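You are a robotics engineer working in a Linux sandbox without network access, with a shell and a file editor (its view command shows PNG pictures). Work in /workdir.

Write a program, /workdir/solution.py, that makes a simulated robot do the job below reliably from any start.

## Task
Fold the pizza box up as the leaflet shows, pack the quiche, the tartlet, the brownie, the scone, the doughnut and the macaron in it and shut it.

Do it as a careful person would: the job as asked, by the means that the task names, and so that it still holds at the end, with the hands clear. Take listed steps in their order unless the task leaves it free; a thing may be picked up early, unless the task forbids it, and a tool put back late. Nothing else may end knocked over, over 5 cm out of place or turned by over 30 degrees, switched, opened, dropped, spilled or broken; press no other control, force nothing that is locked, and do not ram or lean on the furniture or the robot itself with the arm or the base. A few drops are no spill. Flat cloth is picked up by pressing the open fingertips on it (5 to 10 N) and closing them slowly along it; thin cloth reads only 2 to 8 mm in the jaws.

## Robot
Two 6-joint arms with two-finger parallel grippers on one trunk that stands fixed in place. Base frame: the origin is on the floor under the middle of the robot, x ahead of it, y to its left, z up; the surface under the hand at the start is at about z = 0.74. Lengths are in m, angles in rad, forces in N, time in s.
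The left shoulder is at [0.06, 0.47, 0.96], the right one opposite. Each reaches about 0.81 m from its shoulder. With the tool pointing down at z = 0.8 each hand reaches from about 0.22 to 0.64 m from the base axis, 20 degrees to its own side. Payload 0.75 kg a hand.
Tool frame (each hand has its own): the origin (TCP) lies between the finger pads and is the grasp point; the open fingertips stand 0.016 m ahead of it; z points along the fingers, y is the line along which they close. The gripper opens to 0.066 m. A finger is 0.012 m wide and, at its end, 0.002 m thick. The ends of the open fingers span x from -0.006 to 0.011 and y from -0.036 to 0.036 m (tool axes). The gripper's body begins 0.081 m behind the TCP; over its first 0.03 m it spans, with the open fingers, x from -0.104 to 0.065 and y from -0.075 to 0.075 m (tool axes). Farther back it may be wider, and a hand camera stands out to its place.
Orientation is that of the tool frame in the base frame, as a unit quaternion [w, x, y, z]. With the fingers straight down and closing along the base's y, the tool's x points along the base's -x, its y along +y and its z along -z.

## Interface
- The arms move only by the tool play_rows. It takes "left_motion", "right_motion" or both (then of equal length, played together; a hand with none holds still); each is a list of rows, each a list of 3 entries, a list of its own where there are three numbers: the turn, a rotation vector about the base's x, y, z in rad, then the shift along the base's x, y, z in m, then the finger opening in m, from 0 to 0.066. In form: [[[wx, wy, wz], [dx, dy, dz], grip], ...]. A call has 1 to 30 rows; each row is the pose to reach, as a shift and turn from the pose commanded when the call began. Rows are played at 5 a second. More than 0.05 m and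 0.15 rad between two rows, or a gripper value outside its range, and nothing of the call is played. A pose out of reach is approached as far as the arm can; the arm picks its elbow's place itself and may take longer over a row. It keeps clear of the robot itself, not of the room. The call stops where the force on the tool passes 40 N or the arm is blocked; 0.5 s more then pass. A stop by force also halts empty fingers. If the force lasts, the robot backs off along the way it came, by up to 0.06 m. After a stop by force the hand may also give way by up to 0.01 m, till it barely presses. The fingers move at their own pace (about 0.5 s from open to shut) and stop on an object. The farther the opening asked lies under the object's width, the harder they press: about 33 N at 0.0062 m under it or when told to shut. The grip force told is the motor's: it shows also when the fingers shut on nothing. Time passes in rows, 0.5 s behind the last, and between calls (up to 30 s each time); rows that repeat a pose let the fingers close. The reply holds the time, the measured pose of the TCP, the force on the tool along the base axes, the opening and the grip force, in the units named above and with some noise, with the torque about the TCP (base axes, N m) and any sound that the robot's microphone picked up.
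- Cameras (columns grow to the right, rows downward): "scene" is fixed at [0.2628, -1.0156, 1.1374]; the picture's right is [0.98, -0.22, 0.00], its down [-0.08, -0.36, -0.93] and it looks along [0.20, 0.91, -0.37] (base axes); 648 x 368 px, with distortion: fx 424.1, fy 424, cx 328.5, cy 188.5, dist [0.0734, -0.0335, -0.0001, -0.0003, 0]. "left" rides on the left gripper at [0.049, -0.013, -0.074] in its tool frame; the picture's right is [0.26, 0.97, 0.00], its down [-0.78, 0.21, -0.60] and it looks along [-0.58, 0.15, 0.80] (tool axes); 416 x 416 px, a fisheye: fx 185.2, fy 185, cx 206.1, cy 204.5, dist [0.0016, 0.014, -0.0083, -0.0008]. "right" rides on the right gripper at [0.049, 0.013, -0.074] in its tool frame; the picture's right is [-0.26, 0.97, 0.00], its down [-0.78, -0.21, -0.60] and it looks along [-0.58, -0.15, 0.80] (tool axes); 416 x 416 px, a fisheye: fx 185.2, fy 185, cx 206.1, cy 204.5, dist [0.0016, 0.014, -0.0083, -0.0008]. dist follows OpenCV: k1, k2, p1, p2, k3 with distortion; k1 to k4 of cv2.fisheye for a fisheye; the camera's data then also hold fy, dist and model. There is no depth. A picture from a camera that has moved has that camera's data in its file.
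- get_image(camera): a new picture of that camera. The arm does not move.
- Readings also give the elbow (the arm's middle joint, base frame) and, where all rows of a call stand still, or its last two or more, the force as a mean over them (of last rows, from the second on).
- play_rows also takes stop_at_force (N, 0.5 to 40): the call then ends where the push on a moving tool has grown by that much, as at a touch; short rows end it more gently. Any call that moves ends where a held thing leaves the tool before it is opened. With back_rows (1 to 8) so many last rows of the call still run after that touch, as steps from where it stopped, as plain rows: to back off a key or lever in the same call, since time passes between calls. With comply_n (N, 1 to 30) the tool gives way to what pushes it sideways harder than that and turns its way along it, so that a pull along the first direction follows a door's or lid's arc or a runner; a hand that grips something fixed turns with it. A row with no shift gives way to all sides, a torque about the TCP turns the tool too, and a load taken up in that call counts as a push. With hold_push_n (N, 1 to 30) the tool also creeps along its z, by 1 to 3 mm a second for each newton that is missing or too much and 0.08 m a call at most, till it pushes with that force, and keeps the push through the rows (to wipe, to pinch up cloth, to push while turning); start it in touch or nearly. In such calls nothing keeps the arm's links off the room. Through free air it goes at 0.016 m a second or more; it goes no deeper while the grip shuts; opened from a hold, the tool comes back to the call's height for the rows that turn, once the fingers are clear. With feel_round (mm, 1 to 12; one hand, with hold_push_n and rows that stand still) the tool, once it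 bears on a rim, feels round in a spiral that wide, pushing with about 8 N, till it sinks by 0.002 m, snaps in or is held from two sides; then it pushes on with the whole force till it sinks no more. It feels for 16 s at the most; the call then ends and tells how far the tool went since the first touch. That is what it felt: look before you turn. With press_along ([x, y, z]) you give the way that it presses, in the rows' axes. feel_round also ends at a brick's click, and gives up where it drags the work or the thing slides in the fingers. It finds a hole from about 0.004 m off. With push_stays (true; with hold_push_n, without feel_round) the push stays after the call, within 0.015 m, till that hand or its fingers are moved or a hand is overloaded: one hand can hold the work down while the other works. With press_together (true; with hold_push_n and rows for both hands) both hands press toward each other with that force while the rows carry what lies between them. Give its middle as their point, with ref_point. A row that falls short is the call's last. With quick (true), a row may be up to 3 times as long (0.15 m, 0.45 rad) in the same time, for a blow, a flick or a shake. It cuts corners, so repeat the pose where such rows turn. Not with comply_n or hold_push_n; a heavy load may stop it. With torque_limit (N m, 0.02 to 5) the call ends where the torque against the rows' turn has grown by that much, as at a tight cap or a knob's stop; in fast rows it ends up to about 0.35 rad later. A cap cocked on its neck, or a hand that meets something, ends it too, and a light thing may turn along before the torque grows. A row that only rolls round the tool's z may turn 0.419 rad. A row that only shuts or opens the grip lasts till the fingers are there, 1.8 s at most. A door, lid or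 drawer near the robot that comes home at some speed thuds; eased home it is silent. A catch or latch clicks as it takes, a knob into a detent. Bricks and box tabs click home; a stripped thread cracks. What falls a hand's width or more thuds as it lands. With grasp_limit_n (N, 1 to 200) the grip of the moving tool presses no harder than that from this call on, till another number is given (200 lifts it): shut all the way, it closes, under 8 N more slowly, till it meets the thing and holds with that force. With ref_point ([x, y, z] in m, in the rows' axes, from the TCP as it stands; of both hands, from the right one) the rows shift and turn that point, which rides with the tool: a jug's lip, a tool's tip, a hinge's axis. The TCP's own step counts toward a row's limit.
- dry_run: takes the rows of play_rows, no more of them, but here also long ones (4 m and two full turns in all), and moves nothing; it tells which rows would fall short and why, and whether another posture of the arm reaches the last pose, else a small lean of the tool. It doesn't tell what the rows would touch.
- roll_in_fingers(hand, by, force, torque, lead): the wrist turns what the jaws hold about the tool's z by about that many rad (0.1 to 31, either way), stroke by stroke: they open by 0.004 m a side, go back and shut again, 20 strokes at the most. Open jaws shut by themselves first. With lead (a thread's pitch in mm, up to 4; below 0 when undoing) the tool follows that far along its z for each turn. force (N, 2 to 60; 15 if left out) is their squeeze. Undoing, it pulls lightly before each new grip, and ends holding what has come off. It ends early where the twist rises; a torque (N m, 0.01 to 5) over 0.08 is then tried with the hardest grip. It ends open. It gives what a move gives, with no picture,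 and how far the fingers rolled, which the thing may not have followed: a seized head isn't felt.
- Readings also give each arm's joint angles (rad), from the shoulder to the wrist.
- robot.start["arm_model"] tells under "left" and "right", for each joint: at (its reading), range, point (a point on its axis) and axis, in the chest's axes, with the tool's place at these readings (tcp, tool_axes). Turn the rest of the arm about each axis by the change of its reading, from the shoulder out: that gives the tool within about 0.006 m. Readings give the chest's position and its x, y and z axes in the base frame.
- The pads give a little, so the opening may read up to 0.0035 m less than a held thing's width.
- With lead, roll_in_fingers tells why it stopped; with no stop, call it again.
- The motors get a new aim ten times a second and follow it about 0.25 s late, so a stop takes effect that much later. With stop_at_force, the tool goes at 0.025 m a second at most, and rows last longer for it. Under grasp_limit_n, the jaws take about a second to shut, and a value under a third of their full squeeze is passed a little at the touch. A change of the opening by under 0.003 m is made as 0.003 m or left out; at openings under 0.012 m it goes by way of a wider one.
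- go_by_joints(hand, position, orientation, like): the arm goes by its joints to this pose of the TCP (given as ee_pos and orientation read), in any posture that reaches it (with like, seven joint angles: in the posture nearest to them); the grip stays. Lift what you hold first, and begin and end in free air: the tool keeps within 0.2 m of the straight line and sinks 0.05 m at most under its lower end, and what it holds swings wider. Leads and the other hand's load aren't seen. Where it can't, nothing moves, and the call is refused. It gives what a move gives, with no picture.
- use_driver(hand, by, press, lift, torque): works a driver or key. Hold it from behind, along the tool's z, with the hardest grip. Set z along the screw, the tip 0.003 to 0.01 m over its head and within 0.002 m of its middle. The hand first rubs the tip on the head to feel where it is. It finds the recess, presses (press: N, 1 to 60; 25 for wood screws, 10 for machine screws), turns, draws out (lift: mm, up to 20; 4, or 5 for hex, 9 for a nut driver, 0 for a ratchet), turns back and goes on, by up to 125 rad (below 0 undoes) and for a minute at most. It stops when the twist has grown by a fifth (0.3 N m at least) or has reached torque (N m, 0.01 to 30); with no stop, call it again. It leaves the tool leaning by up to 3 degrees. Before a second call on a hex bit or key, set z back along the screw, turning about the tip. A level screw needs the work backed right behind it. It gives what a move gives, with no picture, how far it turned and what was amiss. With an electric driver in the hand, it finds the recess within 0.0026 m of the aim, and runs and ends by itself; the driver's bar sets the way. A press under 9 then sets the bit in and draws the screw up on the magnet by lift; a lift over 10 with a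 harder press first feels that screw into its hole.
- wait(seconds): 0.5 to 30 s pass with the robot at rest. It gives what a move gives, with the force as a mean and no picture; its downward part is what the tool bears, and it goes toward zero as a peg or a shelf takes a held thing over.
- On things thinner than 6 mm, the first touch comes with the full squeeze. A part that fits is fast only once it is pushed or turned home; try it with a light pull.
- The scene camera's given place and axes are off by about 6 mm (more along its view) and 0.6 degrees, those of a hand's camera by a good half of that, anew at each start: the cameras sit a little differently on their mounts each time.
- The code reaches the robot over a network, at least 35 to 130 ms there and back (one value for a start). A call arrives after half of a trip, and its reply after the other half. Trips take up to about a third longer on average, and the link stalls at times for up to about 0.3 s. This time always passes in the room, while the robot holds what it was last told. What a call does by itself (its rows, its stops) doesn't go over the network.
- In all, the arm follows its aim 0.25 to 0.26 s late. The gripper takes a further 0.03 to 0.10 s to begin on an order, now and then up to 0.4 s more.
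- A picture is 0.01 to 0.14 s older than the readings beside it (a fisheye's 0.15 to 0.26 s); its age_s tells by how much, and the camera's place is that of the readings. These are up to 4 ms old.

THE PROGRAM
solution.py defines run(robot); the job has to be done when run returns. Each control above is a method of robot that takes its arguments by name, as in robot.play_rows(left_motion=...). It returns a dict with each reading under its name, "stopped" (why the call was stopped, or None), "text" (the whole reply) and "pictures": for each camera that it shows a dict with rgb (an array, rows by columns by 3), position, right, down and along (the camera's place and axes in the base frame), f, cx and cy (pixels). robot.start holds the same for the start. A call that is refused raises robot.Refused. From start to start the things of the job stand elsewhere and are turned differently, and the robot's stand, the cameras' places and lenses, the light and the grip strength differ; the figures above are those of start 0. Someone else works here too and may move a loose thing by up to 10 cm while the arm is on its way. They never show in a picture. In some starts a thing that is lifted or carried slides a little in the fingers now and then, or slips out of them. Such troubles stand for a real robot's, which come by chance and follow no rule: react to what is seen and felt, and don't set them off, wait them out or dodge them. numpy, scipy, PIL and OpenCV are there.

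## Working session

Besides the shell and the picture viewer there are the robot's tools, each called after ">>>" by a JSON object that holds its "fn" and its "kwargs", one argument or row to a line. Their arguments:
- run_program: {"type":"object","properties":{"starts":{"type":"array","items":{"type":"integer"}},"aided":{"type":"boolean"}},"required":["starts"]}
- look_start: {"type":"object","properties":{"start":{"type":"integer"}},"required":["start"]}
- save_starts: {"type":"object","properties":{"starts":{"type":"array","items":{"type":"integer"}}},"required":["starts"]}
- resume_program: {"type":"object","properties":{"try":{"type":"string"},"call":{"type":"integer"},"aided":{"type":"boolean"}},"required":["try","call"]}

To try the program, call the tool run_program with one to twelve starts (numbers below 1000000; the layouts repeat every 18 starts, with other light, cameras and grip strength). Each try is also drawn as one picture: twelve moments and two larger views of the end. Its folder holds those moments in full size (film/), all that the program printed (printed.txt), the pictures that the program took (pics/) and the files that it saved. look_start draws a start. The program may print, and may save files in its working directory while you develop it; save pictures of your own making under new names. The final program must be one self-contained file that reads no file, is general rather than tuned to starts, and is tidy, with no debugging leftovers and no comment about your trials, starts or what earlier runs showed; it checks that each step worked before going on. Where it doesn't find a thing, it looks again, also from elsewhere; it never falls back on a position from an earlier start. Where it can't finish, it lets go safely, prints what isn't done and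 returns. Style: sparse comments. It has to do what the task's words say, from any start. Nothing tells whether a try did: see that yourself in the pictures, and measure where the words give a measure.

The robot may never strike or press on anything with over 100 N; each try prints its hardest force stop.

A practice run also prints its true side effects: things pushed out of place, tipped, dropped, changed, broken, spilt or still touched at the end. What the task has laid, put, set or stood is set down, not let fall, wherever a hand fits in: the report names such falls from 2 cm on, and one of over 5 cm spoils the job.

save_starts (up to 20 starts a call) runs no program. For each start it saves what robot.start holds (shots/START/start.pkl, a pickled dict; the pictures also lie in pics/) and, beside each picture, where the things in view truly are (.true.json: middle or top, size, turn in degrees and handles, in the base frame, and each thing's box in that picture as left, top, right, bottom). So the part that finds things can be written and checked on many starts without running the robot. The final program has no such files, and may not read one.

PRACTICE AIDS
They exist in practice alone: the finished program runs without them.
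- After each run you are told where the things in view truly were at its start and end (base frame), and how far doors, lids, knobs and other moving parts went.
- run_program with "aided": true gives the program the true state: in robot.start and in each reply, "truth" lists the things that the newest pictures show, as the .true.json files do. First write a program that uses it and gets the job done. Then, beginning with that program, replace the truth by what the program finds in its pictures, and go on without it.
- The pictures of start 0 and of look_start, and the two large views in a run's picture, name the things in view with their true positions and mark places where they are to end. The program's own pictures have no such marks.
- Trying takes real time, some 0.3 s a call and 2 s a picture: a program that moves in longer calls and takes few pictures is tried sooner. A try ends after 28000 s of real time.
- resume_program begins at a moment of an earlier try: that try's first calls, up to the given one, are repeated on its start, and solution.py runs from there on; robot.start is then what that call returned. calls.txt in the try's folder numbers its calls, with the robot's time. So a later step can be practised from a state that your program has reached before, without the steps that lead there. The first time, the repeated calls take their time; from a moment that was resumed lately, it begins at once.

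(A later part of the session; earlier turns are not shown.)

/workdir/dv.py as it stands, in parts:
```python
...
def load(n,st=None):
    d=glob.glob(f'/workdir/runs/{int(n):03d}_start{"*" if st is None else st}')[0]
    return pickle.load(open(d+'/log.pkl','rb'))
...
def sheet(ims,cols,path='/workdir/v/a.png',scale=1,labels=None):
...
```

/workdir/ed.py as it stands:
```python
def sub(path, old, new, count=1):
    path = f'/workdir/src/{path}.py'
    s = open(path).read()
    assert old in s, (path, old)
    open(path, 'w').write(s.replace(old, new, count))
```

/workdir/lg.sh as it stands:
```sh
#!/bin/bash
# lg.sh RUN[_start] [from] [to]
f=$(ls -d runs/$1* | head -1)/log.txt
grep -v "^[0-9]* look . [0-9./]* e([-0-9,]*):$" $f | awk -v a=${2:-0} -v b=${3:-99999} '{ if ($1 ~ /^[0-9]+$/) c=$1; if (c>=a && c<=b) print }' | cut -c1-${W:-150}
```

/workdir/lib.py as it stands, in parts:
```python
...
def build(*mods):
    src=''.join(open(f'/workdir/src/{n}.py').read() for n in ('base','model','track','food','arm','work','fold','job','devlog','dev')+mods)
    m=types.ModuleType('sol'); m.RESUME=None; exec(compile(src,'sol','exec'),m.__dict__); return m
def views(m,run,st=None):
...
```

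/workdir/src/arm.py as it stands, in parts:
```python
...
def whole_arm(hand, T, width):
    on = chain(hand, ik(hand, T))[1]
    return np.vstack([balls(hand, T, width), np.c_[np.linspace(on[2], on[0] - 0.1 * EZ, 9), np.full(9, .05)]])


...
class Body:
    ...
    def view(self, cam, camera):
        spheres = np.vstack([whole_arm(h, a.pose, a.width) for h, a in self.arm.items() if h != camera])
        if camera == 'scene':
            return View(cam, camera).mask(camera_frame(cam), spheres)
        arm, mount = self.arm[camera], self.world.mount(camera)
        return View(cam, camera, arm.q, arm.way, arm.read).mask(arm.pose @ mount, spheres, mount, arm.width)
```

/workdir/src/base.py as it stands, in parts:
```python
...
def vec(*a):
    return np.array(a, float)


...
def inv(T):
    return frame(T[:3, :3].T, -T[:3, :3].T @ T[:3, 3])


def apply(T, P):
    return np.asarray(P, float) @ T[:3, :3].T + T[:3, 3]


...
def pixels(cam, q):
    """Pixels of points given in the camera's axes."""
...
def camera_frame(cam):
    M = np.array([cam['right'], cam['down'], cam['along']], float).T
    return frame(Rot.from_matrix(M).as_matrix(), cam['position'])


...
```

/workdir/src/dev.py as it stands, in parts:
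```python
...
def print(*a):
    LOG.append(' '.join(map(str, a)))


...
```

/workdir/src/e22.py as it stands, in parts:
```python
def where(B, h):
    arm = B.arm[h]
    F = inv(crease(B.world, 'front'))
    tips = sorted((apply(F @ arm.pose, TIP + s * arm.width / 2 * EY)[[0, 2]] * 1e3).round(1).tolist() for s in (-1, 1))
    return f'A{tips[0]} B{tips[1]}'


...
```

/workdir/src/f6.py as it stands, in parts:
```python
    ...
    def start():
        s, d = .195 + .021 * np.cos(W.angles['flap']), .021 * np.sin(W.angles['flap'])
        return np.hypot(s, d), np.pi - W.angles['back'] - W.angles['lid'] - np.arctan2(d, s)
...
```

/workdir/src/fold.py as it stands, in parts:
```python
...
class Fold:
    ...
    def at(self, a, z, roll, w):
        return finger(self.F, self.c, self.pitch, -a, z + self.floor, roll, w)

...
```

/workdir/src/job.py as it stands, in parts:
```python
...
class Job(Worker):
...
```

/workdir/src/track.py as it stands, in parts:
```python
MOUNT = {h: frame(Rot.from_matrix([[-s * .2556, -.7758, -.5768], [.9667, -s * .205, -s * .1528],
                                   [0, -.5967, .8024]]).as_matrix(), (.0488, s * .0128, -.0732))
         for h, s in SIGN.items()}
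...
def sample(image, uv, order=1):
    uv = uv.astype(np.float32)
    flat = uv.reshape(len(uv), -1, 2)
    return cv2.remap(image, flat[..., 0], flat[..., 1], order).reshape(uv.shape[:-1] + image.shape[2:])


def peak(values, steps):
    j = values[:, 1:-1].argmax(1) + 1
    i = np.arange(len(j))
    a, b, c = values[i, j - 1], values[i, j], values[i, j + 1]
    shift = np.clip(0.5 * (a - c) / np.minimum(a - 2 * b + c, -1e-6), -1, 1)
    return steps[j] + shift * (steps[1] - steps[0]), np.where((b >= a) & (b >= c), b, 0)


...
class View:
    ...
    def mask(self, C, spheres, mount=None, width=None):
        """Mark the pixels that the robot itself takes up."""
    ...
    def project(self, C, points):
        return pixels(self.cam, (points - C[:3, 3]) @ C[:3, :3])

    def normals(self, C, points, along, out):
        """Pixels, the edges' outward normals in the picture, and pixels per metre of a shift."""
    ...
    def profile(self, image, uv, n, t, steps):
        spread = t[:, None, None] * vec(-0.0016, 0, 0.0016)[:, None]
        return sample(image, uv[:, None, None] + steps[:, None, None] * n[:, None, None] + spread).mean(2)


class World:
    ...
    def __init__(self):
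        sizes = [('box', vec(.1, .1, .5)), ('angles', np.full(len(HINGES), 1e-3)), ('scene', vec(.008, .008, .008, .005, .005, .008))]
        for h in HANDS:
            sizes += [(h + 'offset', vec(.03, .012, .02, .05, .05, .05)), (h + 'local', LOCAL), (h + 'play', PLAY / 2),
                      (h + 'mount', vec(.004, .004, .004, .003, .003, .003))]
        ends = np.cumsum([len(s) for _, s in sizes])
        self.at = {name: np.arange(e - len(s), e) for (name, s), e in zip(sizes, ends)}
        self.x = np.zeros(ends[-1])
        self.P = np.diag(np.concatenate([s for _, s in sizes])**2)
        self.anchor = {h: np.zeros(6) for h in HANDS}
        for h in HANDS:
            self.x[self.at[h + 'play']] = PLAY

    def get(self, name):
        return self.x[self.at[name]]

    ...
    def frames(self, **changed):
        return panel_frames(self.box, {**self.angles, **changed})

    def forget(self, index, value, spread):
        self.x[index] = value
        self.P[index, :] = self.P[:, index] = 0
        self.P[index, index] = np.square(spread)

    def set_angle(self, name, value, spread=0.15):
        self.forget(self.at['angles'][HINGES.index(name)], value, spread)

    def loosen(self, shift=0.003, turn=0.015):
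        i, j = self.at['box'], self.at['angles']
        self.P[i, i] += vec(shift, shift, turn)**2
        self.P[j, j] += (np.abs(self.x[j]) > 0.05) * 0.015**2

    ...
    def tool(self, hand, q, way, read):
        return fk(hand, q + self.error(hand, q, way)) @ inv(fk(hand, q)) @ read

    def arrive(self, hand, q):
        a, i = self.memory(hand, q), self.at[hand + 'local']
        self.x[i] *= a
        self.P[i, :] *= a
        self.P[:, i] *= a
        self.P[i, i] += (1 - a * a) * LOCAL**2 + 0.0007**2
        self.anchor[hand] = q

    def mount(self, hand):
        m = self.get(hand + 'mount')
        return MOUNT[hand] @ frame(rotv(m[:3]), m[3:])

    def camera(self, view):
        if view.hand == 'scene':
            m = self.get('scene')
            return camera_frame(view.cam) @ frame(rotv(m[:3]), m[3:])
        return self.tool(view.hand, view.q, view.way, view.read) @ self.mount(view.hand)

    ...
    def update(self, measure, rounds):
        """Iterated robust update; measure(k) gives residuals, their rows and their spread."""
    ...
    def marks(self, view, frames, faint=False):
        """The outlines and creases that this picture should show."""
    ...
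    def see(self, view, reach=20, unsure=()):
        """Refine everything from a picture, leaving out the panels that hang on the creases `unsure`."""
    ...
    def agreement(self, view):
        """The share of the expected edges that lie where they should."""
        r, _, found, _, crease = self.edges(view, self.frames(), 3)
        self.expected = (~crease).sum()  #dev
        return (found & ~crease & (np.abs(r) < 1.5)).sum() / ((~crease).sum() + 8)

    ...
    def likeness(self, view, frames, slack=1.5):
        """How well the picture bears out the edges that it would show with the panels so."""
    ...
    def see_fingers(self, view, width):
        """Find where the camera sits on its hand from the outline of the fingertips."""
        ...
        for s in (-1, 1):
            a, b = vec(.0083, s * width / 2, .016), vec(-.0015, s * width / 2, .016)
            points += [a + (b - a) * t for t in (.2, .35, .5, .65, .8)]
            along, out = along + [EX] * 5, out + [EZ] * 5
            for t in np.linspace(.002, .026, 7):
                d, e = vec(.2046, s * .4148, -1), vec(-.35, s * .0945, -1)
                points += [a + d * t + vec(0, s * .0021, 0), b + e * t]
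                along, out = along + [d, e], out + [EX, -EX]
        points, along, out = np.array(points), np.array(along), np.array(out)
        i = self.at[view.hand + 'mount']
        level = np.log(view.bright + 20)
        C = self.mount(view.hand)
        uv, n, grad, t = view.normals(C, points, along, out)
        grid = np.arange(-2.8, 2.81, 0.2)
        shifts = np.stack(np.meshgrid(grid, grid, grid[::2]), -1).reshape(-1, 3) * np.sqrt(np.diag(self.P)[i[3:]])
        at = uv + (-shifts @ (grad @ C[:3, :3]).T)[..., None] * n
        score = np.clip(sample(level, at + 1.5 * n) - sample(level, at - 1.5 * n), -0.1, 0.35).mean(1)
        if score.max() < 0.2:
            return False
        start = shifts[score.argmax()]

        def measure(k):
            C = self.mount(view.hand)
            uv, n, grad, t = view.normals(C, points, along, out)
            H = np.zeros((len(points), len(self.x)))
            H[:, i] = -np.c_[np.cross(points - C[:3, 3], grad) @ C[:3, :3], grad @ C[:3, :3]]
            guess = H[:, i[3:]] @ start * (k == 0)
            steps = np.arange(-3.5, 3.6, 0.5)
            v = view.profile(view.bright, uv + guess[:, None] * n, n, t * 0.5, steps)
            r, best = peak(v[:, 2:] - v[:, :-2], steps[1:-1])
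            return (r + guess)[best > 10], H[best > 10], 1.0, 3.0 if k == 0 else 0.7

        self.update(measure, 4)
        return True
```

>>> {"fn": "resume_program", "kwargs": {
  "try": "057_start3",
  "call": 265,
  "aided": true
}}

```text
start 3: the program ran to its end; ended at 874 s after 323 calls; force stops 0; side effects: none; picture: runs/058_start3/film.png
truly, at the start (base frame, m): pizza box middle [0.416, -0.166, 0.741], turned 151.0 degrees; quiche middle [0.541, 0.125, 0.759], turned 76.0 degrees; pizza box inside top [0.415, -0.168, 0.743], turned 151.0 degrees; tartlet middle [0.561, 0.205, 0.759], turned 76.0 degrees; brownie middle [0.461, 0.145, 0.76], turned 76.0 degrees; scone middle [0.481, 0.225, 0.763], turned 76.0 degrees; doughnut middle [0.382, 0.165, 0.761], turned 76.0 degrees; macaron middle [0.402, 0.245, 0.761], turned 76.0 degrees; pizza box right side middle [0.309, -0.107, 0.741], turned to 0.0 degrees (shut 90.0, open 0.0); pizza box right front ear middle [0.371, 0.004, 0.741], turned to 0.0 degrees (shut 90.0, open 0.0); pizza box right back ear middle [0.248, -0.218, 0.741], turned to 0.0 degrees (shut 90.0, open 0.0); pizza box front wall middle [0.477, -0.055, 0.741], turned to -0.0 degrees (shut 90.0, open 0.0); pizza box wall top middle [0.49, -0.03, 0.741], turned to -0.0 degrees (shut 90.0, open 0.0); pastry board middle [0.471, 0.185, 0.745], turned 76.0 degrees; pizza box inner wall middle [0.504, -0.006, 0.741], turned to 0.0 degrees (shut 90.0, open 0.0); pizza box back wall middle [0.354, -0.277, 0.741], turned to -0.0 degrees (shut 90.0, open 0.0)
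truly, at the end (base frame, m): pizza box middle [0.369, -0.139, 0.742], turned -179.0 degrees; quiche middle [0.541, 0.125, 0.759], turned 76.0 degrees; pizza box inside top [0.369, -0.14, 0.743], turned -179.0 degrees; tartlet middle [0.561, 0.205, 0.759], turned 76.0 degrees; brownie middle [0.461, 0.145, 0.76], turned 76.0 degrees; scone middle [0.481, 0.225, 0.763], turned 76.0 degrees; doughnut middle [0.382, 0.165, 0.761], turned 76.0 degrees; macaron middle [0.402, 0.245, 0.761], turned 76.0 degrees; pizza box inner wall middle [0.367, 0.019, 0.783], turned to 14.4 degrees (shut 90.0, open 0.0); pizza box left front ear middle [0.44, -0.038, 0.771], turned to 87.9 degrees (shut 90.0, open 0.0); pizza box wall top middle [0.367, 0.013, 0.756], turned to 53.2 degrees (shut 90.0, open 0.0); pizza box front wall middle [0.367, -0.012, 0.747], turned to 12.6 degrees (shut 90.0, open 0.0); pizza box right front ear middle [0.293, -0.031, 0.771], turned to 68.5 degrees (shut 90.0, open 0.0); pizza box left side middle [0.47, -0.137, 0.766], turned to 79.9 degrees (shut 90.0, open 0.0); pizza box right side middle [0.269, -0.14, 0.766], turned to 80.2 degrees (shut 90.0, open 0.0); pizza box right back ear middle [0.298, -0.239, 0.771], turned to 87.5 degrees (shut 90.0, open 0.0)
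truly, parts that move: pizza box right side turns from 90 (shut) to 0 (open) degrees: 0 at the start, 0 to 91.9 on the way, 80.2 at the end; pizza box right front ear turns from 90 (shut) to 0 (open) degrees: 0 at the start, -1 to 172 on the way, 68.5 at the end; pizza box right back ear turns from 90 (shut) to 0 (open) degrees: 0 at the start, -1 to 171.5 on the way, 87.5 at the end; pizza box front wall turns from 90 (shut) to 0 (open) degrees: -0 at the start, -0.2 to 92.4 on the way, 12.6 at the end; pizza box wall top turns from 90 (shut) to 0 (open) degrees: -0 at the start, -0.1 to 119.9 on the way, 53.2 at the end; pizza box inner wall turns from 90 (shut) to 0 (open) degrees: 0 at the start, 0 to 46.2 on the way, 14.4 at the end; pizza box back wall turns from 90 (shut) to 0 (open) degrees: -0 at the start, -0.6 to 0.3 on the way, 0 at the end; pizza box left side turns from 90 (shut) to 0 (open) degrees: 85.2 at the start, 79.9 to 92.1 on the way, 79.9 at the end
588 calls, cpu 66
  doubts {'top': (75, 71), 'front': (79, 76)}
  doubts {'top': (70, 68), 'front': (83, 29)}
  doubts {'inner': (118, 118), 'top': (82, 82), 'front': (92, 92)}
Traceback (most recent call last):
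  File "solution.py", line 1789, in run
    job(robot)
    ~~~^^^^^^^
  File "solution.py", line 1800, in job
    B.work()
    ~~~~~~^^
  File "solution.py", line 1663, in work
    self.attempt('front wall', lambda: self.locked, self.front_wall, 12)
    ~~~~~~~~~~~~^^^^^^^^^^^^^^^^^^^^^^^^^^^^^^^^^^^^^^^^^^^^^^^^^^^^^^^^
  File "solution.py", line 1164, in attempt
    raise Failed(what)
<run_path>.Failed: front wall
```

```bash
cd /workdir && ./lg.sh 058 | head -130
```

```text
265 == front wall: s+=85 s-=80 fe+=88 fe-=88 be-=88 top=8 inner=7 box(388,-226,742,1,t0)
268 look r 0.89/230 e(3,12,2) [top~9 lead 3] [inner~9 lead 3]:
  chose right side- -1 0.0 cost 0.00 strain 0.00
271 look r 0.91/90 e(3,13,2): be+=88
275 put at [ 0.391 -0.17   0.   ]: box(392,-184,741,-1,t0) r(-3,1,-1) w40 g0 F(-1,0,-1)
  chose left -1 -0.4 -0.02 cost 1.30 strain 0.83
  chose right [ 0.   -0.07] 0.2 cost 0.23 strain 0.06
285 pinned: r(0,-0,1) w0 g20 F(-1,-1,22)
290 step (w66): l(-1,0,-0) w66 g0 F(-2,6,1)
291 step (w66): top=5 inner=6 l(1,9,-5) w66 g0 F(-4,10,2)
292 step (w66): top=10 inner=10 l(-4,-3,-0) w66 g0 F(0,0,-1)
293 step (w66): l(-1,-1,1) w66 g0 F(0,0,-1)
294 step (w66): l(-2,-2,2) w66 g0 F(-2,3,0)
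295 step (w66): l(-1,-0,0) w66 g0 F(-2,3,0)
296 step (w66): l(-3,0,-1) w66 g0 F(-1,4,-0)
297 step (w66): l(-1,0,-1) w66 g0 F(-1,4,1)
298 step (w66): l(-2,-1,0) w66 g0 F(-1,4,0)
299 step (w66): l(-2,-0,-3) w66 g0 F(-2,4,1)
300 step (w66): l(-4,-1,-6) w66 g0 F(-2,6,-0)
301 step (w66): l(-3,3,-8) w66 g0 F(-1,5,0)
302 step (w66): l(0,4,-10) w66 g0 F(-2,5,0)
303 step (w66): l(1,6,-8) w66 g0 F(-1,3,0)
307 look l 0.88/174 e(-3,2,1) [front~6 lead 8 !] [top~2 lead 3 !] [inner~7 lead 6]:
307 == front wall:
312 look l 0.90/205 e(-3,8,1) [top~5 lead 26 !]:
  chose left -1 -0.4 -0.02 cost 1.31 strain 0.83
  chose right [ 0.   -0.07] 0.2 cost 0.24 strain 0.09
319 pinned: r(1,-1,1) w0 g19 F(-0,-3,20)
324 step (w66): l(-2,-2,1) w66 g1 F(-2,5,1)
325 step (w66): top=12 inner=12 l(1,3,-2) w66 g0 F(-2,6,1)
326 step (w66): front=8 top=17 inner=16 l(1,2,-2) w66 g0 F(-0,2,-2)
327 step (w66): front=19 top=20 inner=18 l(1,2,-2) w66 g0 F(1,2,-4)
328 step (w66): front=33 l(1,1,-0) w66 g1 F(-1,6,-1)
329 step (w66): front=46 l(1,1,-0) w66 g0 F(-1,6,1)
330 step (w66): front=58 l(1,1,-1) w66 g1 F(-1,5,-0)
331 step (w66): front=68 l(1,1,0) w66 g0 F(-1,6,2)
332 step (w66): front=77 l(-1,-1,2) w66 g1 F(-1,6,1)
333 step (w66): front=83 l(-5,-3,1) w66 g0 F(-2,6,2)
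334 step (w66): front=88 top=17 inner=15 l(-5,-2,-2) w66 g0 F(-1,6,2)
335 step (w66): fe-=92 front=90 inner=14 l(-5,1,-7) w66 g0 F(-1,6,2)
336 step (w66): fe+=96 l(-1,4,-8) w66 g1 F(-3,8,5)
337 step (w66): fe+=115 fe-=101 front=92 top=20 l(-1,4,-4) w66 g0 F(-5,6,7)
341 look l 0.77/196 e(-3,3,1) [front~34 lead 17 !] [top~55 lead 10 !] [inner~15 lead 6]: fe+=88 fe-=88 front=52 top=11 inner=10
341 == front wall:
  chose right side- -1 0.0 cost 0.00 strain 0.00
347 look r 0.81/88 e(1,7,1) [front~34 !] [top~55 !]:
351 put at [ 0.388 -0.14   0.   ]: box(388,-147,742,-1,t0) r(-1,1,1) w40 g0 F(1,0,-1)
352 look r 0.79/102 e(-2,8,1) [front~34 !] [top~54 !]:
  chose left 1 -0.1 -0.02 cost 0.73 strain 0.56
  chose right [ 0.   -0.07] 0.2 cost 0.10 strain 0.00
  doubts {'inner': (15, 15), 'top': (54, 54), 'front': (34, 34)}
357 look r 0.63/68 e(-2,9,1) [front~34 !]:
360 pinned: r(-0,1,0) w0 g19 F(-2,-1,16)
  doubts {'inner': (14, -1), 'top': (53, 28), 'front': (40, 47)}
363 look l 0.81/220 e(3,9,1) [top~28 !] [inner~-1 !]:
366 step (w48): l(0,-0,0) w48 g0 F(-2,2,0)
367 step (w47): front=58 l(1,0,-0) w48 g0 F(-1,2,1)
368 step (w47): front=69 l(-0,-1,2) w48 g0 F(-1,3,1)
369 step (w47): front=78 l(0,-1,0) w48 g0 F(-2,4,0)
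370 step (w47): front=87 l(0,0,-0) w48 g0 F(-1,4,1)
371 step (w46): fe+=91 fe-=92 front=90 top=14 inner=12 l(-2,-1,-3) w48 g0 F(-2,4,2)
372 step (w45): top=17 inner=14 l(-2,0,-1) w45 g0 F(-3,4,2)
373 step (w43): fe+=96 top=21 inner=18 l(-2,-0,1) w42 g1 F(-3,4,4)
374 step (w42): fe+=103 fe-=97 top=25 inner=21 l(-0,-1,2) w42 g1 F(-2,5,6)
375 step (w41): top=30 inner=24 l(-1,-3,4) w40 g2 F(-3,2,6)
376 step (w39): fe+=101 top=41 l(-2,-5,4) w40 g3 F(-3,0,8)
377 step (w37): fe+=95 inner=29 l(-2,-5,7) w38 g3 F(-3,1,10)
378 step (w34): fe+=90 fe-=91 front=85 top=66 inner=33 l(-3,-4,1) w36 g2 F(-4,1,8)
379 step (w32): top=72 l(-4,-4,2) w33 g2 F(-3,1,8)
380 step (w28): fe-=89 inner=37 l(-5,-6,4) w30 g4 F(-3,-1,7)
381 step (w25): inner=46 l(-5,-6,5) w27 g7 F(-4,-4,9)
382 turned: inner=39 l(-7,5,18) w34 g3 F(1,-4,7)
383 closed: fe+=88 fe-=88 front=69 top=67 inner=31 l(-8,-1,20) w7 g0 F(-1,-2,8)
384 rock -0.06: fe-=100 front=75 top=69 l(-8,-12,20) w0 g25 F(-2,-3,9)
385 rock 0: l(-8,-13,20) w0 g24 F(-2,-4,9)
386 rock 0.06: fe-=98 front=73 top=70 l(-7,-14,22) w0 g24 F(-4,1,15)
387 rock 0.12: top=72 l(-7,-13,21) w0 g24 F(-4,1,15)
388 rock 0: l(-7,-14,21) w0 g24 F(-4,-1,15)
392 look l 0.27/131 0.25/103 0.25/102 LOST e(3,8,1) [front~90 lead 31 !] [top~79 lead 11 !] [inner~101 lead 13 !]: fe-=88 front=53 top=41 inner=20
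397 look l 0.81/263 e(5,14,0) [front~90 lead 1 !] [top~87 lead 16 !] [inner~102 lead 17 !]:
400 look l 0.83/267 e(11,10,0) [front~66 lead 2 !] [top~87 !] [inner~102 !]:
400 == front wall:
  chose left 1 -0.1 -0.02 cost 1.00 strain 0.82
  chose right [ 0.   -0.07] 0.2 cost 0.10 strain 0.00
  doubts {'top': (87, 87), 'front': (66, 66)}
405 look r 0.52/91 0.47/88 0.28/187 e(5,6,0) [inner~102 !]:
407 pinned: r(-0,-2,2) w0 g19 F(-0,-1,23)
  doubts {'inner': (102, 98), 'top': (87, 86), 'front': (62, 51)}
410 look l 0.45/130 0.44/128 0.43/129 e(-2,4,1) [top~86 !] [inner~98 !]:
414 step (w8): fe+=101 fe-=98 front=20 top=110 inner=33 box(391,-150,741,-2,t0) l(-3,-9,10) w8 g0 F(2,1,5)
415 step (w7): fe+=98 front=17 top=113 l(-5,-5,2) w8 g0 F(-0,4,5)
416 step (w5): fe+=100 top=115 l(-6,-4,-1) w5 g0 F(-1,3,3)
417 step (w4): l(-8,-2,-3) w5 g0 F(-2,5,3)
418 step (w2): fe+=103 fe-=100 front=19 top=114 l(-5,-4,-1) w1 g0 F(-3,4,2)
419 step (w35): fe+=96 fe-=95 front=16 inner=31 l(-2,9,-13) w34 g0 F(-2,4,3)
420 step (w32): fe+=97 fe-=97 front=22 top=108 l(1,5,-6) w32 g0 F(-2,4,2)
421 step (w29): fe+=99 front=24 top=105 inner=29 l(2,3,-1) w29 g0 F(-2,5,2)
422 step (w25): fe+=105 fe-=102 front=26 l(2,1,1) w26 g1 F(-3,7,4)
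423 turned: fe+=88 fe-=88 front=11 top=103 l(-11,19,-5) w33 g0 F(1,2,3)
424 closed: front=8 top=106 inner=22 l(-13,12,-1) w11 g14 F(-4,9,2)
425 rock -0.06: front=-0 top=119 inner=19 box(394,-153,741,-4,t0) l(-6,11,-6) w10 g33 F(-6,11,6)
426 rock 0: l(-5,9,-6) w10 g32 F(1,2,4)
427 rock 0.06: l(-4,9,-5) w11 g33 F(-0,3,5)
428 rock 0.12: l(-4,9,-5) w11 g33 F(-0,3,5)
429 rock 0: inner=23 l(-4,9,-6) w10 g34 F(-4,11,4)
433 look l 0.53/111 0.60/166 0.29/97 e(-7,1,1) [front~92 lead 6 !] [top~88 lead 6 !] [inner~114 lead 7 !]: front=15 top=69 inner=20
433 == front wall:
  chose left -1 -0.6 cost 0.68 strain 0.08
  doubts {'inner': (114, 114), 'top': (89, 89), 'front': (92, 92)}
438 look l 0.76/103 e(-1,1,1) [front~92 !] [top~89 !] [inner~114 !]: s+=82 s-=78
443 on wall: s-=74 fe-=84 front=4 top=65 box(389,-152,742,-3,t0) l(-8,10,-24) w66 g0 F(1,-1,2)
444 down 18: front=2 top=60 inner=18 box(386,-151,742,-2,t0) l(-11,15,-31) w66 g0 F(1,-0,2)
445 down 23: front=0 top=56 l(-14,18,-39) w66 g0 F(0,-0,1)
446 down 28: top=50 inner=15 l(-19,23,-48) w66 g0 F(0,-1,2)
448 look l 0.78/142 e(-0,3,0) [fe-~91 !] [front~82 lead 11 !] [top~92 lead 3 !] [inner~117 lead 3 !]: front=13 top=54
448 == front wall:
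  doubts {'front': (87, 87)}
451 look l 0.74/198 e(1,3,1) [fe-~90 !] [front~87 !] [top~85 lead -1 !] [inner~110 lead -1 !]:
456 look r 0.62/185 e(3,7,0) [fe-~91 !] [front~91 !] [top~81 lead 7 !] [inner~107 lead 7 !]:
  chose left -1 -0.6 cost 0.60 strain 0.00
461 look l 0.62/159 e(4,-1,1) [fe-~91 !] [front~91 !] [top~80 !] [inner~106 !]:
466 on wall: s-=80 fe-=83 box(378,-150,742,-1,t0) l(-8,12,-24) w66 g0 F(0,2,3)
467 down 18: s-=84 fe-=80 front=9 box(374,-150,742,0,t0) l(-9,15,-30) w66 g0 F(1,0,2)
468 down 23: s-=80 front=3 box(371,-149,742,0,t0) l(-12,21,-41) w66 g0 F(-0,1,1)
469 down 28: front=0 top=52 l(-15,24,-47) w66 g0 F(1,-1,2)
471 look l 0.69/169 e(8,-5,0) [s+~74 !] [s-~75 !] [fe-~91 !] [front~89 lead 8 !] [top~80 lead 14 !] [inner~106 lead 12 !]: front=13 top=54
471 == front wall:
  chose left -1 -0.6 cost 0.60 strain 0.00
474 look l 0.66/150 e(8,-6,-0) [s+~72 !] [fe-~91 !] [front~88 !] [top~80 !] [inner~106 !]:
479 on wall: fe-=78 l(-6,11,-22) w66 g0 F(0,0,1)
```

```bash
cd /workdir && cat lib.py; cat > t15.py <<'EOF'
from lib import *
m=build()
for run in sys.argv[1:]:
  run,_,st=run.partition('/')
  last={}
  for n,W,v,T,a,s in views(m,run,st or None):
    if v.hand=='scene': continue
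    k=np.round(W.get(v.hand+'mount')*1e3,1)
    if v.hand not in last or np.abs(k-last[v.hand]).max()>.5:
        print(n,v.hand,k,np.round(np.sqrt(np.diag(W.P)[W.at[v.hand+'mount']])*1e3,1)); last[v.hand]=k
EOF
python3 t15.py 056 057 058 | head -30
```

```text
from dv import *
import types,time
def build(*mods):
    src=''.join(open(f'/workdir/src/{n}.py').read() for n in ('base','model','track','food','arm','work','fold','job','devlog','dev')+mods)
    m=types.ModuleType('sol'); m.RESUME=None; exec(compile(src,'sol','exec'),m.__dict__); return m
def views(m,run,st=None):
    d=glob.glob(f'/workdir/runs/{int(run):03d}_start{"*" if st is None else st}')[0]
    L=pickle.load(open(d+'/log.pkl','rb')); first,S=pickle.load(open(d+'/states.pkl','rb'))
    for s in shots(L):
        n=s['i']+first
        if n not in S: continue
        a=pickle.loads(S[n]); W=m.World(); vars(W).update(a['world'])
        if s['cam']=='scene': v=m.View(s['pic'],'scene')
        else:
            k=a['arm'][s['cam']]; v=m.View(s['pic'],s['cam'],k['q'],k['way'],k['read'])
        sp=np.vstack([m.whole_arm(h,W.tool(h,k['q'],k['way'],k['read']),k['width']) for h,k in a['arm'].items() if h!=s['cam']])
        v.mask(W.camera(v),sp,*(() if s['cam']=='scene' else (W.mount(s['cam']),a['arm'][s['cam']]['width'])))
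        yield n,W,v,{k:np.radians(s['truth']['pizza box '+t]['now']) for k,t in m.TRUE.items() if 'pizza box '+t in s['truth']},a,s
5 right [ 0.  -0.1 -0.   0.8  0.5  1.3] [3.6 3.7 2.6 0.4 0.4 0.4]
14 right [-0.4  0.6  0.2  0.7  0.4  1.3] [3.4 3.5 2.1 0.4 0.3 0.3]
27 right [-1.6  2.   0.8  0.6  0.3  1.3] [2.9 3.2 1.6 0.3 0.3 0.2]
30 right [-2.2  3.   1.   0.5  0.3  1.2] [2.8 3.  1.4 0.3 0.3 0.2]
60 right [-1.8  3.7  1.1  0.4  0.3  1.3] [2.4 2.8 1.1 0.3 0.2 0.1]
97 right [-1.2  3.7  1.1  0.4  0.4  1.2] [2.1 2.5 0.9 0.3 0.2 0.1]
115 right [-0.6  3.8  1.2  0.4  0.4  1.2] [2.  2.4 0.9 0.3 0.2 0.1]
169 left [-1.2 -0.3  2.7 -0.4  2.3 -7.6] [3.8 3.8 3.4 0.5 0.5 0.6]
175 right [-0.8  4.6  1.4  0.4  0.4  1.2] [1.7 2.1 0.7 0.2 0.2 0.1]
187 right [-1.4  4.9  1.5  0.3  0.4  1.2] [1.7 2.1 0.7 0.2 0.2 0.1]
159 right [-0.7  4.   1.4  0.4  0.4  1.2] [1.8 2.2 0.7 0.2 0.2 0.1]
169 left [-0.8  0.5  3.1 -0.5  2.3 -7.5] [3.8 3.8 3.4 0.5 0.5 0.6]
212 left [-0.2 -0.2  2.9 -0.4  2.3 -7.2] [3.8 3.7 3.3 0.5 0.5 0.6]
226 right [-0.9  4.7  1.5  0.3  0.4  1.2] [1.5 1.9 0.7 0.2 0.1 0.1]
281 right [-1.4  5.3  1.5  0.3  0.4  1.2] [1.4 1.7 0.6 0.2 0.1 0.1]
287 left [ 1.4  2.1  4.7 -0.7  2.4 -6.9] [3.1 3.3 3.1 0.4 0.4 0.6]
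320 left [ 1.6  3.   5.1 -0.9  2.3 -6.9] [2.7 3.  2.7 0.4 0.3 0.6]
348 right [-1.4  6.   1.6  0.2  0.4  1.2] [1.4 1.7 0.6 0.2 0.1 0.1]
353 left [ 1.7  3.6  5.5 -1.1  2.3 -6.8] [2.5 2.8 2.4 0.3 0.3 0.5]
448 right [-1.3  6.6  1.7  0.1  0.4  1.2] [1.4 1.7 0.6 0.2 0.1 0.1]
511 left [ 1.5  4.3  5.5 -1.3  2.1 -6.3] [2.  2.2 1.8 0.3 0.3 0.5]
584 right [-1.2  7.2  1.8  0.1  0.4  1.2] [1.4 1.7 0.6 0.2 0.1 0.1]
622 left [ 1.6  4.9  5.1 -1.5  2.  -6.1] [1.8 2.  1.6 0.3 0.3 0.5]
268 right [-1.3  5.1  1.5  0.3  0.4  1.2] [1.4 1.8 0.6 0.2 0.1 0.1]
288 left [ 1.6  2.   4.6 -0.7  2.4 -6.9] [3.1 3.3 3.1 0.4 0.4 0.6]
307 left [ 0.7  2.1  4.7 -0.8  2.3 -7.1] [3.  3.1 2.7 0.4 0.4 0.6]
317 right [-1.4  5.7  1.6  0.2  0.4  1.2] [1.4 1.7 0.6 0.2 0.1 0.1]
322 left [ 1.1  2.9  5.1 -0.9  2.3 -7. ] [2.7 3.  2.7 0.4 0.3 0.6]
363 left [ 1.2  1.6  4.6 -0.8  2.2 -6.8] [2.7 2.8 2.7 0.3 0.3 0.6]
397 left [ 1.   1.3  6.  -0.9  2.2 -6.8] [2.6 2.8 2.5 0.3 0.3 0.5]
```

```bash
cd /workdir && cat > t16.py <<'EOF'
from lib import *
m=build()
ims=[];lab=[]
for arg in sys.argv[1:]:
    run,call=arg.split(':'); run,_,st=run.partition('/')
    for n,W,v,T,a,s in views(m,run,st or None):
        if n==int(call):
            w=a['arm'][v.hand]['width']; print(v.hand,w,{k:v.cam[k] for k in ('f','fy','cx','cy')}, np.round((m.inv(v.read)@m.camera_frame(v.cam))[:3,3],4))
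            im=cv2.resize(np.clip(v.cam['rgb']*1.5,0,255).astype(np.uint8),None,fx=3,fy=3,interpolation=cv2.INTER_CUBIC).copy()
            for C,col in ((W.mount(v.hand),(0,255,0)),(m.MOUNT[v.hand],(255,0,0))):
              P=[]
              for sg in (-1,1):
                A,b=m.vec(.0083,sg*w/2,.016),m.vec(-.0015,sg*w/2,.016)
                P+=[A+(b-A)*t for t in (0,.5,1)]
                for t in np.linspace(.002,.026,7):
                    P+=[A+m.vec(.2046,sg*.4148,-1)*t+m.vec(0,sg*.0021,0),b+m.vec(-.35,sg*.0945,-1)*t]
              for x,y in v.project(C,np.array(P))*3+1: cv2.circle(im,(int(x),int(y)),2,col,-1)
            ims.append(im[400:800,250:1050]);lab.append(arg)
sheet(ims,1,labels=lab)
EOF
python3 t16.py 058:288 058:268
```

```text
left 0.0658 {'f': 185.2, 'fy': 185.0, 'cx': 206.1, 'cy': 204.5} [ 0.0488 -0.0131 -0.073 ]
right 0.0656 {'f': 185.2, 'fy': 185.0, 'cx': 206.1, 'cy': 204.5} [ 0.0489  0.0129 -0.0735]
```

View /workdir/v/a.png

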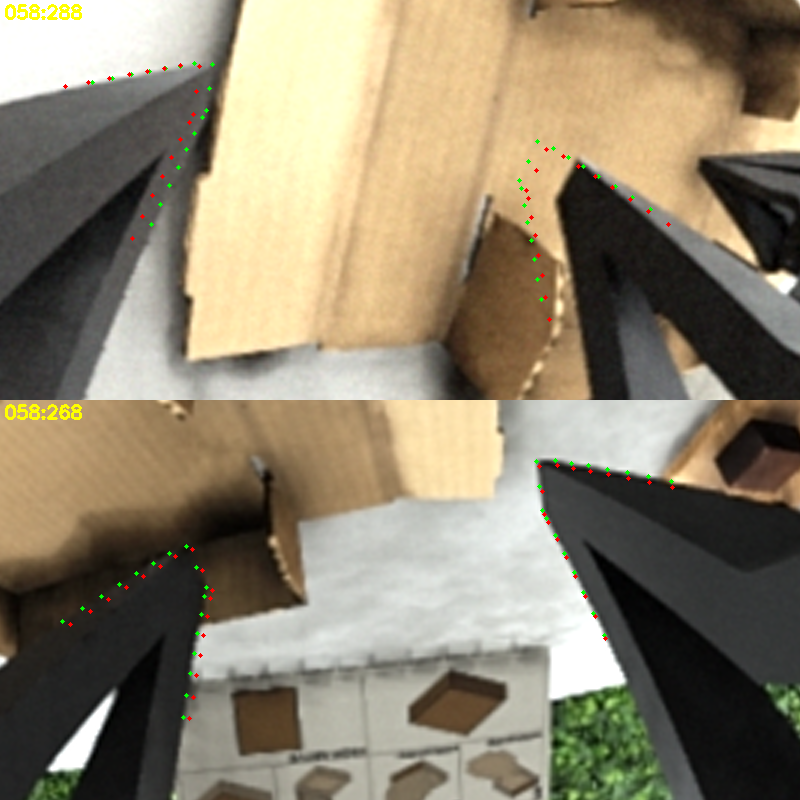

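```bash
cd /workdir && cat > t17.py <<'EOF'
from lib import *
m=build()
class R: pass
def pts(w):
    P=[]
    for sg in (-1,1):
        A,b=m.vec(.0083,sg*w/2,.016),m.vec(-.0015,sg*w/2,.016)
        P+=[A+(b-A)*t for t in (0,.5,1)]
        for t in np.linspace(.002,.026,7):
            P+=[A+m.vec(.2046,sg*.4148,-1)*t+m.vec(0,sg*.0021,0),b+m.vec(-.35,sg*.0945,-1)*t]
    return np.array(P)
ims=[];lab=[]
for s in map(int,sys.argv[1:]):
    r=R(); r.start=pickle.load(open(f'shots/{s}/start.pkl','rb'))
    B=m.Job(r)
    out=f'{s}'
    for h in m.HANDS:
        v=B.view(r.start['pictures'][h],h); ok=B.world.see_fingers(v,B.arm[h].width)
        out+=f' {h[0]} {ok} {np.round(B.world.get(h+"mount")[3:]*1e3,1)} {getattr(B.world,"note","")}'
        im=cv2.resize(np.clip(v.cam['rgb']*1.5,0,255).astype(np.uint8),None,fx=2,fy=2,interpolation=cv2.INTER_CUBIC).copy()
        for x,y in v.project(B.world.mount(h),pts(B.arm[h].width))*2+.5: cv2.circle(im,(int(x),int(y)),1,(0,255,0),-1)
        ims.append(im[280:480,200:660]);lab.append(f'{s}{h[0]}')
    print(out)
sheet(ims[:12],3,labels=lab[:12])
EOF
python3 t17.py 3 0 1 2 4 5 6 7 8 9 10 11 12 13 14 15 16 17
```

```text
3 l True [-0.4  2.4 -7.8]  r True [0.8 0.5 1.3] 
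0 l True [ 3.3 -0.8 -1.8]  r True [-2.9  2.1  2.9] 
1 l True [-0.9 -2.6 -4. ]  r True [ 3.5  0.4 -2. ] 
2 l True [1.6 1.  6.2]  r True [-1.3 -1.3 -0.9] 
4 l True [-0.1 -4.7  2.3]  r True [-1.2  0.4  4.9] 
5 l True [-3.9  2.8 -2.9]  r True [ 0.9  1.5 -2.6] 
6 l True [-0.1  1.  -2.9]  r True [-0.2  0.7 -2.9] 
7 l True [-2.2  1.6  1.6]  r True [-1.7 -1.7 -1.7] 
8 l True [-0.1  1.9  3.3]  r True [ 0.9 -1.  -2.9] 
9 l True [ 2.1  3.1 -0.7]  r True [2.4 0.5 2.8] 
10 l True [ 1.2  3.6 -0.2]  r True [ 0.4 -0.5 -1. ] 
11 l True [ 0.9  1.9 -0.7]  r True [-3.  -0.5 -4.1] 
12 l True [-0.2  0.4  5.2]  r True [-2.6  0.3  1.8] 
13 l True [-0.4  3.1 -6.8]  r True [ 2.7  3.2 -2.4] 
14 l True [-1.6 -4.3  6.1]  r True [0.2 1.1 5.9] 
15 l True [ 2.6  3.5 -5.1]  r True [-1.  -1.3 -2.7] 
16 l True [-0.1 -0.1 -3. ]  r True [ 2.5  0.9 -8.6] 
17 l True [-1.8  0.4 -0.5]  r True [4.9 1.4 0.5] 
```

View /workdir/v/a.png

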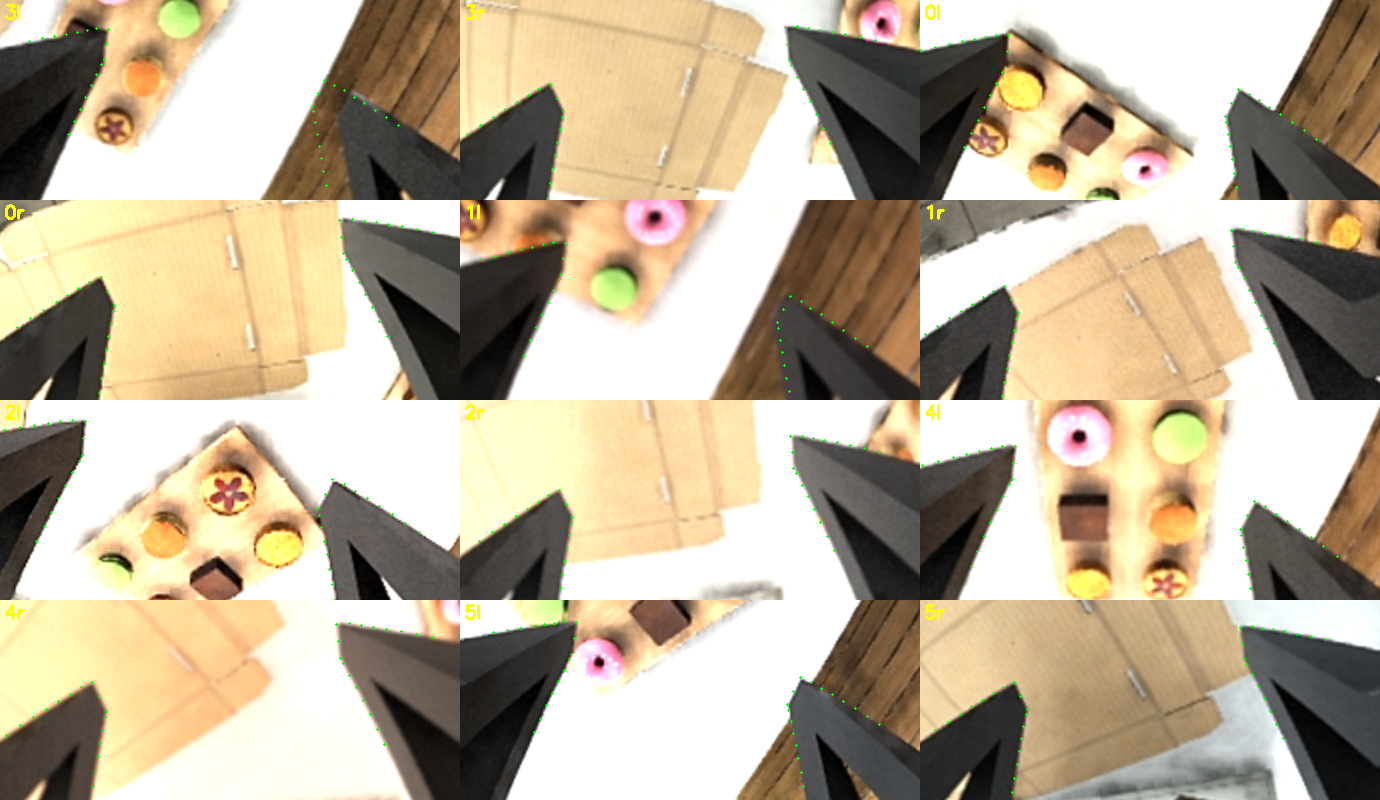

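```bash
cd /workdir && python3 - <<'EOF'
from ed import sub
s=open('src/track.py').read()
i=s.index("        points, along, out = np.array(points), np.array(along), np.array(out)")
s=s[:i]+'''        points, along, out = np.array(points), np.array(along), np.array(out)
        edge = np.tile([0] * 5 + [1, 2] * 7, 2) + np.repeat([0, 3], 19)
        i, level = self.at[view.hand + 'mount'], np.log(view.bright + 20)
        C = self.mount(view.hand)
        n = view.normals(C, points, along, out)[1]

        def rate(shifts):
            moved = apply(inv(C), points) - (shifts - self.x[i[3:]])[:, None]
            at = pixels(view.cam, moved.reshape(-1, 3)).reshape(len(shifts), -1, 2)
            contrast = np.clip(sample(level, at + 1.5 * n) - sample(level, at - 1.5 * n), -0.1, 0.35)
            edges = np.array([contrast[:, edge == k].mean(1) for k in range(6)])
            return (edges.min(0) + edges.mean(0)) / 2

        self.note = rate(self.x[None, i[3:]]).round(2)  #dev
        if rate(self.x[None, i[3:]]) < 0.2 or self.P[i[3], i[3]] > 0.002**2:
            grid = np.linspace(-0.009, 0.009, 31)
            shifts = np.stack(np.meshgrid(grid, grid, 1.6 * grid), -1).reshape(-1, 3)
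            scores = rate(shifts)
            self.note = scores.max().round(2)  #dev
            if scores.max() < 0.25:
                return
            if np.abs(shifts[scores.argmax()] - self.x[i[3:]]).max() > 0.002 or self.P[i[3], i[3]] > 0.002**2:
                self.forget(i[3:], shifts[scores.argmax()], 0.0019)

        def measure(k):
            C = self.mount(view.hand)
            uv, n, grad, t = view.normals(C, points, along, out)
            H = np.zeros((len(points), len(self.x)))
            H[:, i] = -np.c_[np.cross(points - C[:3, 3], grad) @ C[:3, :3], grad @ C[:3, :3]]
            steps = np.arange(-3.5, 3.6, 0.5)
            v = view.profile(view.bright, uv, n, t * 0.5, steps)
            r, best = peak(v[:, 2:] - v[:, :-2], steps[1:-1])
            return r[best > 10], H[best > 10], 1.0, 3.0 if k == 0 else 0.7

        self.update(measure, 4)
'''
open('src/track.py','w').write(s)
sub('track', "vec(.004, .004, .004, .003, .003, .003))]", "vec(.004, .004, .004, .003, .003, .005))]")
EOF
time python3 t17.py 3 0 1 2 4 5 6 7 8 9 10 11 12 13 14 15 16 17
```

```text
3 l None [0. 0. 0.] 0.15000000596046448 r None [0.8 0.4 1.4] 0.3499999940395355
0 l None [ 3.4 -0.8 -1.8] 0.28999999165534973 r None [-2.9  2.1  3. ] 0.3499999940395355
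1 l None [0. 0. 0.] 0.18000000715255737 r None [ 3.6  0.4 -2. ] 0.3499999940395355
2 l None [1.6 1.  6.2] 0.33000001311302185 r None [-1.4 -1.4 -0.8] 0.3499999940395355
4 l None [-0.1 -4.8  2.3] 0.3499999940395355 r None [-1.2  0.3  5. ] 0.3499999940395355
5 l None [0. 0. 0.] 0.20000000298023224 r None [ 0.9  1.5 -2.6] 0.3499999940395355
6 l None [0. 0. 0.] 0.23000000417232513 r None [-0.2  0.7 -2.8] 0.3499999940395355
7 l None [0. 0. 0.] 0.15000000596046448 r None [-1.7 -1.8 -1.6] 0.3499999940395355
8 l None [0. 0. 0.] 0.12999999523162842 r None [ 0.9 -1.  -2.9] 0.3400000035762787
9 l None [ 2.2  3.1 -0.7] 0.27000001072883606 r None [2.4 0.4 2.9] 0.3499999940395355
10 l None [ 1.3  3.7 -0.2] 0.27000001072883606 r None [ 0.4 -0.5 -1.1] 0.3400000035762787
11 l None [0. 0. 0.] 0.18000000715255737 r None [-3.  -0.6 -4.1] 0.3499999940395355
12 l None [0. 0. 0.] 0.20000000298023224 r None [-2.7  0.2  1.8] 0.3499999940395355
13 l None [0. 0. 0.] 0.1599999964237213 r None [ 2.7  3.2 -2.5] 0.3499999940395355
14 l None [-1.6 -4.5  6.3] 0.3400000035762787 r None [0.2 1.2 5.9] 0.33000001311302185
15 l None [ 2.7  3.7 -5.5] 0.3199999928474426 r None [-1.  -1.4 -2.7] 0.3499999940395355
16 l None [0. 0. 0.] 0.1899999976158142 r None [ 2.5  1.  -8.8] 0.3499999940395355
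17 l None [-1.8  0.4 -0.4] 0.2800000011920929 r None [5.  1.4 0.6] 0.3499999940395355
real	0m5.032s
user	0m8.404s
sys	0m0.501s
```

```bash
cd /workdir && cat > t18.py <<'EOF'
from lib import *
m=build()
WALL=m.WALL
run=sys.argv[1]; calls=set(map(int,sys.argv[2:]))
run,_,st=run.partition('/')
truth={}; mounts={}
for n,W,v,T,a,s in views(m,run,st or None):
    truth.update(T)
    if n not in calls: continue
    b=s['truth']['pizza box']; W.arrive(v.hand,v.q)
    W.see_fingers(v,a['arm'][v.hand]['width'])
    v.mask(W.camera(v),np.vstack([m.whole_arm(h,W.tool(h,k['q'],k['way'],k['read']),k['width']) for h,k in a['arm'].items() if h!=s['cam']]),W.mount(v.hand),a['arm'][v.hand]['width'])
    for k,x in truth.items():
        if k not in WALL: W.set_angle(k,x,.03)
    W.loosen(.01,.04)
    for k in WALL: W.set_angle(k,{'front':.6,'top':.5,'inner':.3}[k],.01)
    P=W.P.copy(); W.see(v,unsure=WALL); W.P=P
    t=time.time()
    F,O=np.arange(0,1.66,.08),np.arange(0,3.3,.12)
    S=np.array([[W.likeness(v,W.frames(front=f,top=min(.62*o,1.45),inner=o-min(.62*o,1.45)),2) for o in O] for f in F])
    i,j=np.unravel_index(S.argmax(),S.shape)
    far=(np.abs(F-F[i])[:,None]>.25)|(np.abs(O-O[j])>.45)
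    i2,j2=np.unravel_index(np.where(far,S,-1e9).argmax(),S.shape)
    print(n,v.hand[0],np.round(W.get(v.hand+'mount')[3:]*1e3),'true',np.round(np.degrees([truth['front'],truth['top']+truth['inner']])),'est',np.round(np.degrees([F[i],O[j]])),'2nd',np.round(np.degrees([F[i2],O[j2]])),'lead %.1f'%(S[i,j]-S[i2,j2]),'%.1fs'%(time.time()-t))
EOF
python3 t18.py 058 268 288 307 312 341 347 352 363 392 397 400 410 433 438 448 451 456 461 471
```

```text
268 r [0. 0. 1.] true [-0. 16.] est [ 0. 14.] 2nd [ 0. 41.] lead 19.8 3.7s
288 l [-1.  2. -7.] true [ 0. 16.] est [5. 7.] 2nd [  5. 186.] lead 20.3 3.4s
307 l [-4. -2.  5.] true [ 0. 20.] est [ 0. 41.] 2nd [18. 28.] lead 10.2 3.5s
312 l [-4. -2.  6.] true [ 0. 20.] est [ 0. 28.] 2nd [14.  0.] lead 11.3 3.4s
341 l [-4. -2.  6.] true [52. 21.] est [ 37. 186.] 2nd [37. 76.] lead 0.2 3.4s
347 r [0. 0. 1.] true [52. 21.] est [ 92. 186.] 2nd [69. 14.] lead 0.7 2.7s
352 r [0. 0. 1.] true [52. 21.] est [69. 21.] 2nd [41. 21.] lead 0.1 2.9s
363 l [-1.  2. -7.] true [52. 21.] est [ 50. 165.] 2nd [55. 14.] lead 6.7 3.5s
392 l [-1.  2. -7.] true [53. 61.] est [46. 89.] 2nd [ 55. 186.] lead 6.8 2.8s
397 l [-4. -2.  5.] true [53. 61.] est [83.  0.] 2nd [ 87. 186.] lead 1.9 3.4s
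400 l [-4. -2.  5.] true [53. 61.] est [ 87. 186.] 2nd [87. 14.] lead 3.1 3.7s
410 l [-1.  2. -7.] true [53. 61.] est [46. 76.] 2nd [ 46. 186.] lead 8.0 3.1s
433 l [-1.  2. -7.] true [15. 89.] est [18. 89.] 2nd [  0. 103.] lead 3.4 3.0s
438 l [-1.  2. -7.] true [15. 89.] est [  5. 103.] 2nd [23. 83.] lead 2.7 3.5s
448 l [-1.  2. -6.] true [13. 69.] est [ 0. 76.] 2nd [18. 62.] lead 1.3 3.5s
451 l [-4. -2.  5.] true [13. 69.] est [ 9. 96.] 2nd [ 14. 186.] lead 3.1 3.6s
456 r [0. 0. 1.] true [13. 69.] est [ 9. 69.] 2nd [18.  0.] lead 2.1 2.7s
461 l [-1.  2. -6.] true [13. 69.] est [ 0. 83.] 2nd [18. 62.] lead 1.0 3.5s
471 l [-1.  2. -6.] true [13. 69.] est [ 9. 69.] 2nd [28. 55.] lead 0.5 3.6s
```

```bash
cd /workdir && cat > t19.py <<'EOF'
from lib import *
m=build()
WALL=m.WALL
run=sys.argv[1]; calls=set(map(int,sys.argv[2:]))
run,_,st=run.partition('/')
truth={}; ims=[]; lab=[]
for n,W,v,T,a,s in views(m,run,st or None):
    truth.update(T)
    if n not in calls: continue
    W.arrive(v.hand,v.q)
    W.see_fingers(v,a['arm'][v.hand]['width'])
    v.mask(W.camera(v),np.vstack([m.whole_arm(h,W.tool(h,k['q'],k['way'],k['read']),k['width']) for h,k in a['arm'].items() if h!=s['cam']]),W.mount(v.hand),a['arm'][v.hand]['width'])
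    for k,x in truth.items(): W.set_angle(k,x,.01)
    W.loosen(.01,.04); W.see(v)
    print(n,W.note,W.agreement(v),W.likeness(v,W.frames(),2))
    C,(p,pts,uv,nn,g,t,cr,free)=W.marks(v,W.frames(),True)
    im=cv2.resize(np.clip(v.cam['rgb']*1.25,0,255).astype(np.uint8),None,fx=1.5,fy=1.5,interpolation=cv2.INTER_CUBIC).copy()
    e=cv2.Canny(cv2.resize(v.robot*255,None,fx=1.5,fy=1.5),50,100)>0; im[e]=(255,0,0)
    for (x,y),f in zip(uv*1.5+.25,free): cv2.circle(im,(int(x),int(y)),1,(0,255,0) if f else (0,0,255),-1)
    ims.append(im[:480]);lab.append(n)
sheet(ims,2,labels=lab)
EOF
python3 t19.py 058 341 347 397 448
```

```text
341 0.28 0.7987804878048781 60.32860788758984
347 0.11 0.79 54.050242565864316
397 0.33 0.8846153846153846 85.49261486826353
448 0.19 0.9290780141843972 80.39308683293214
```

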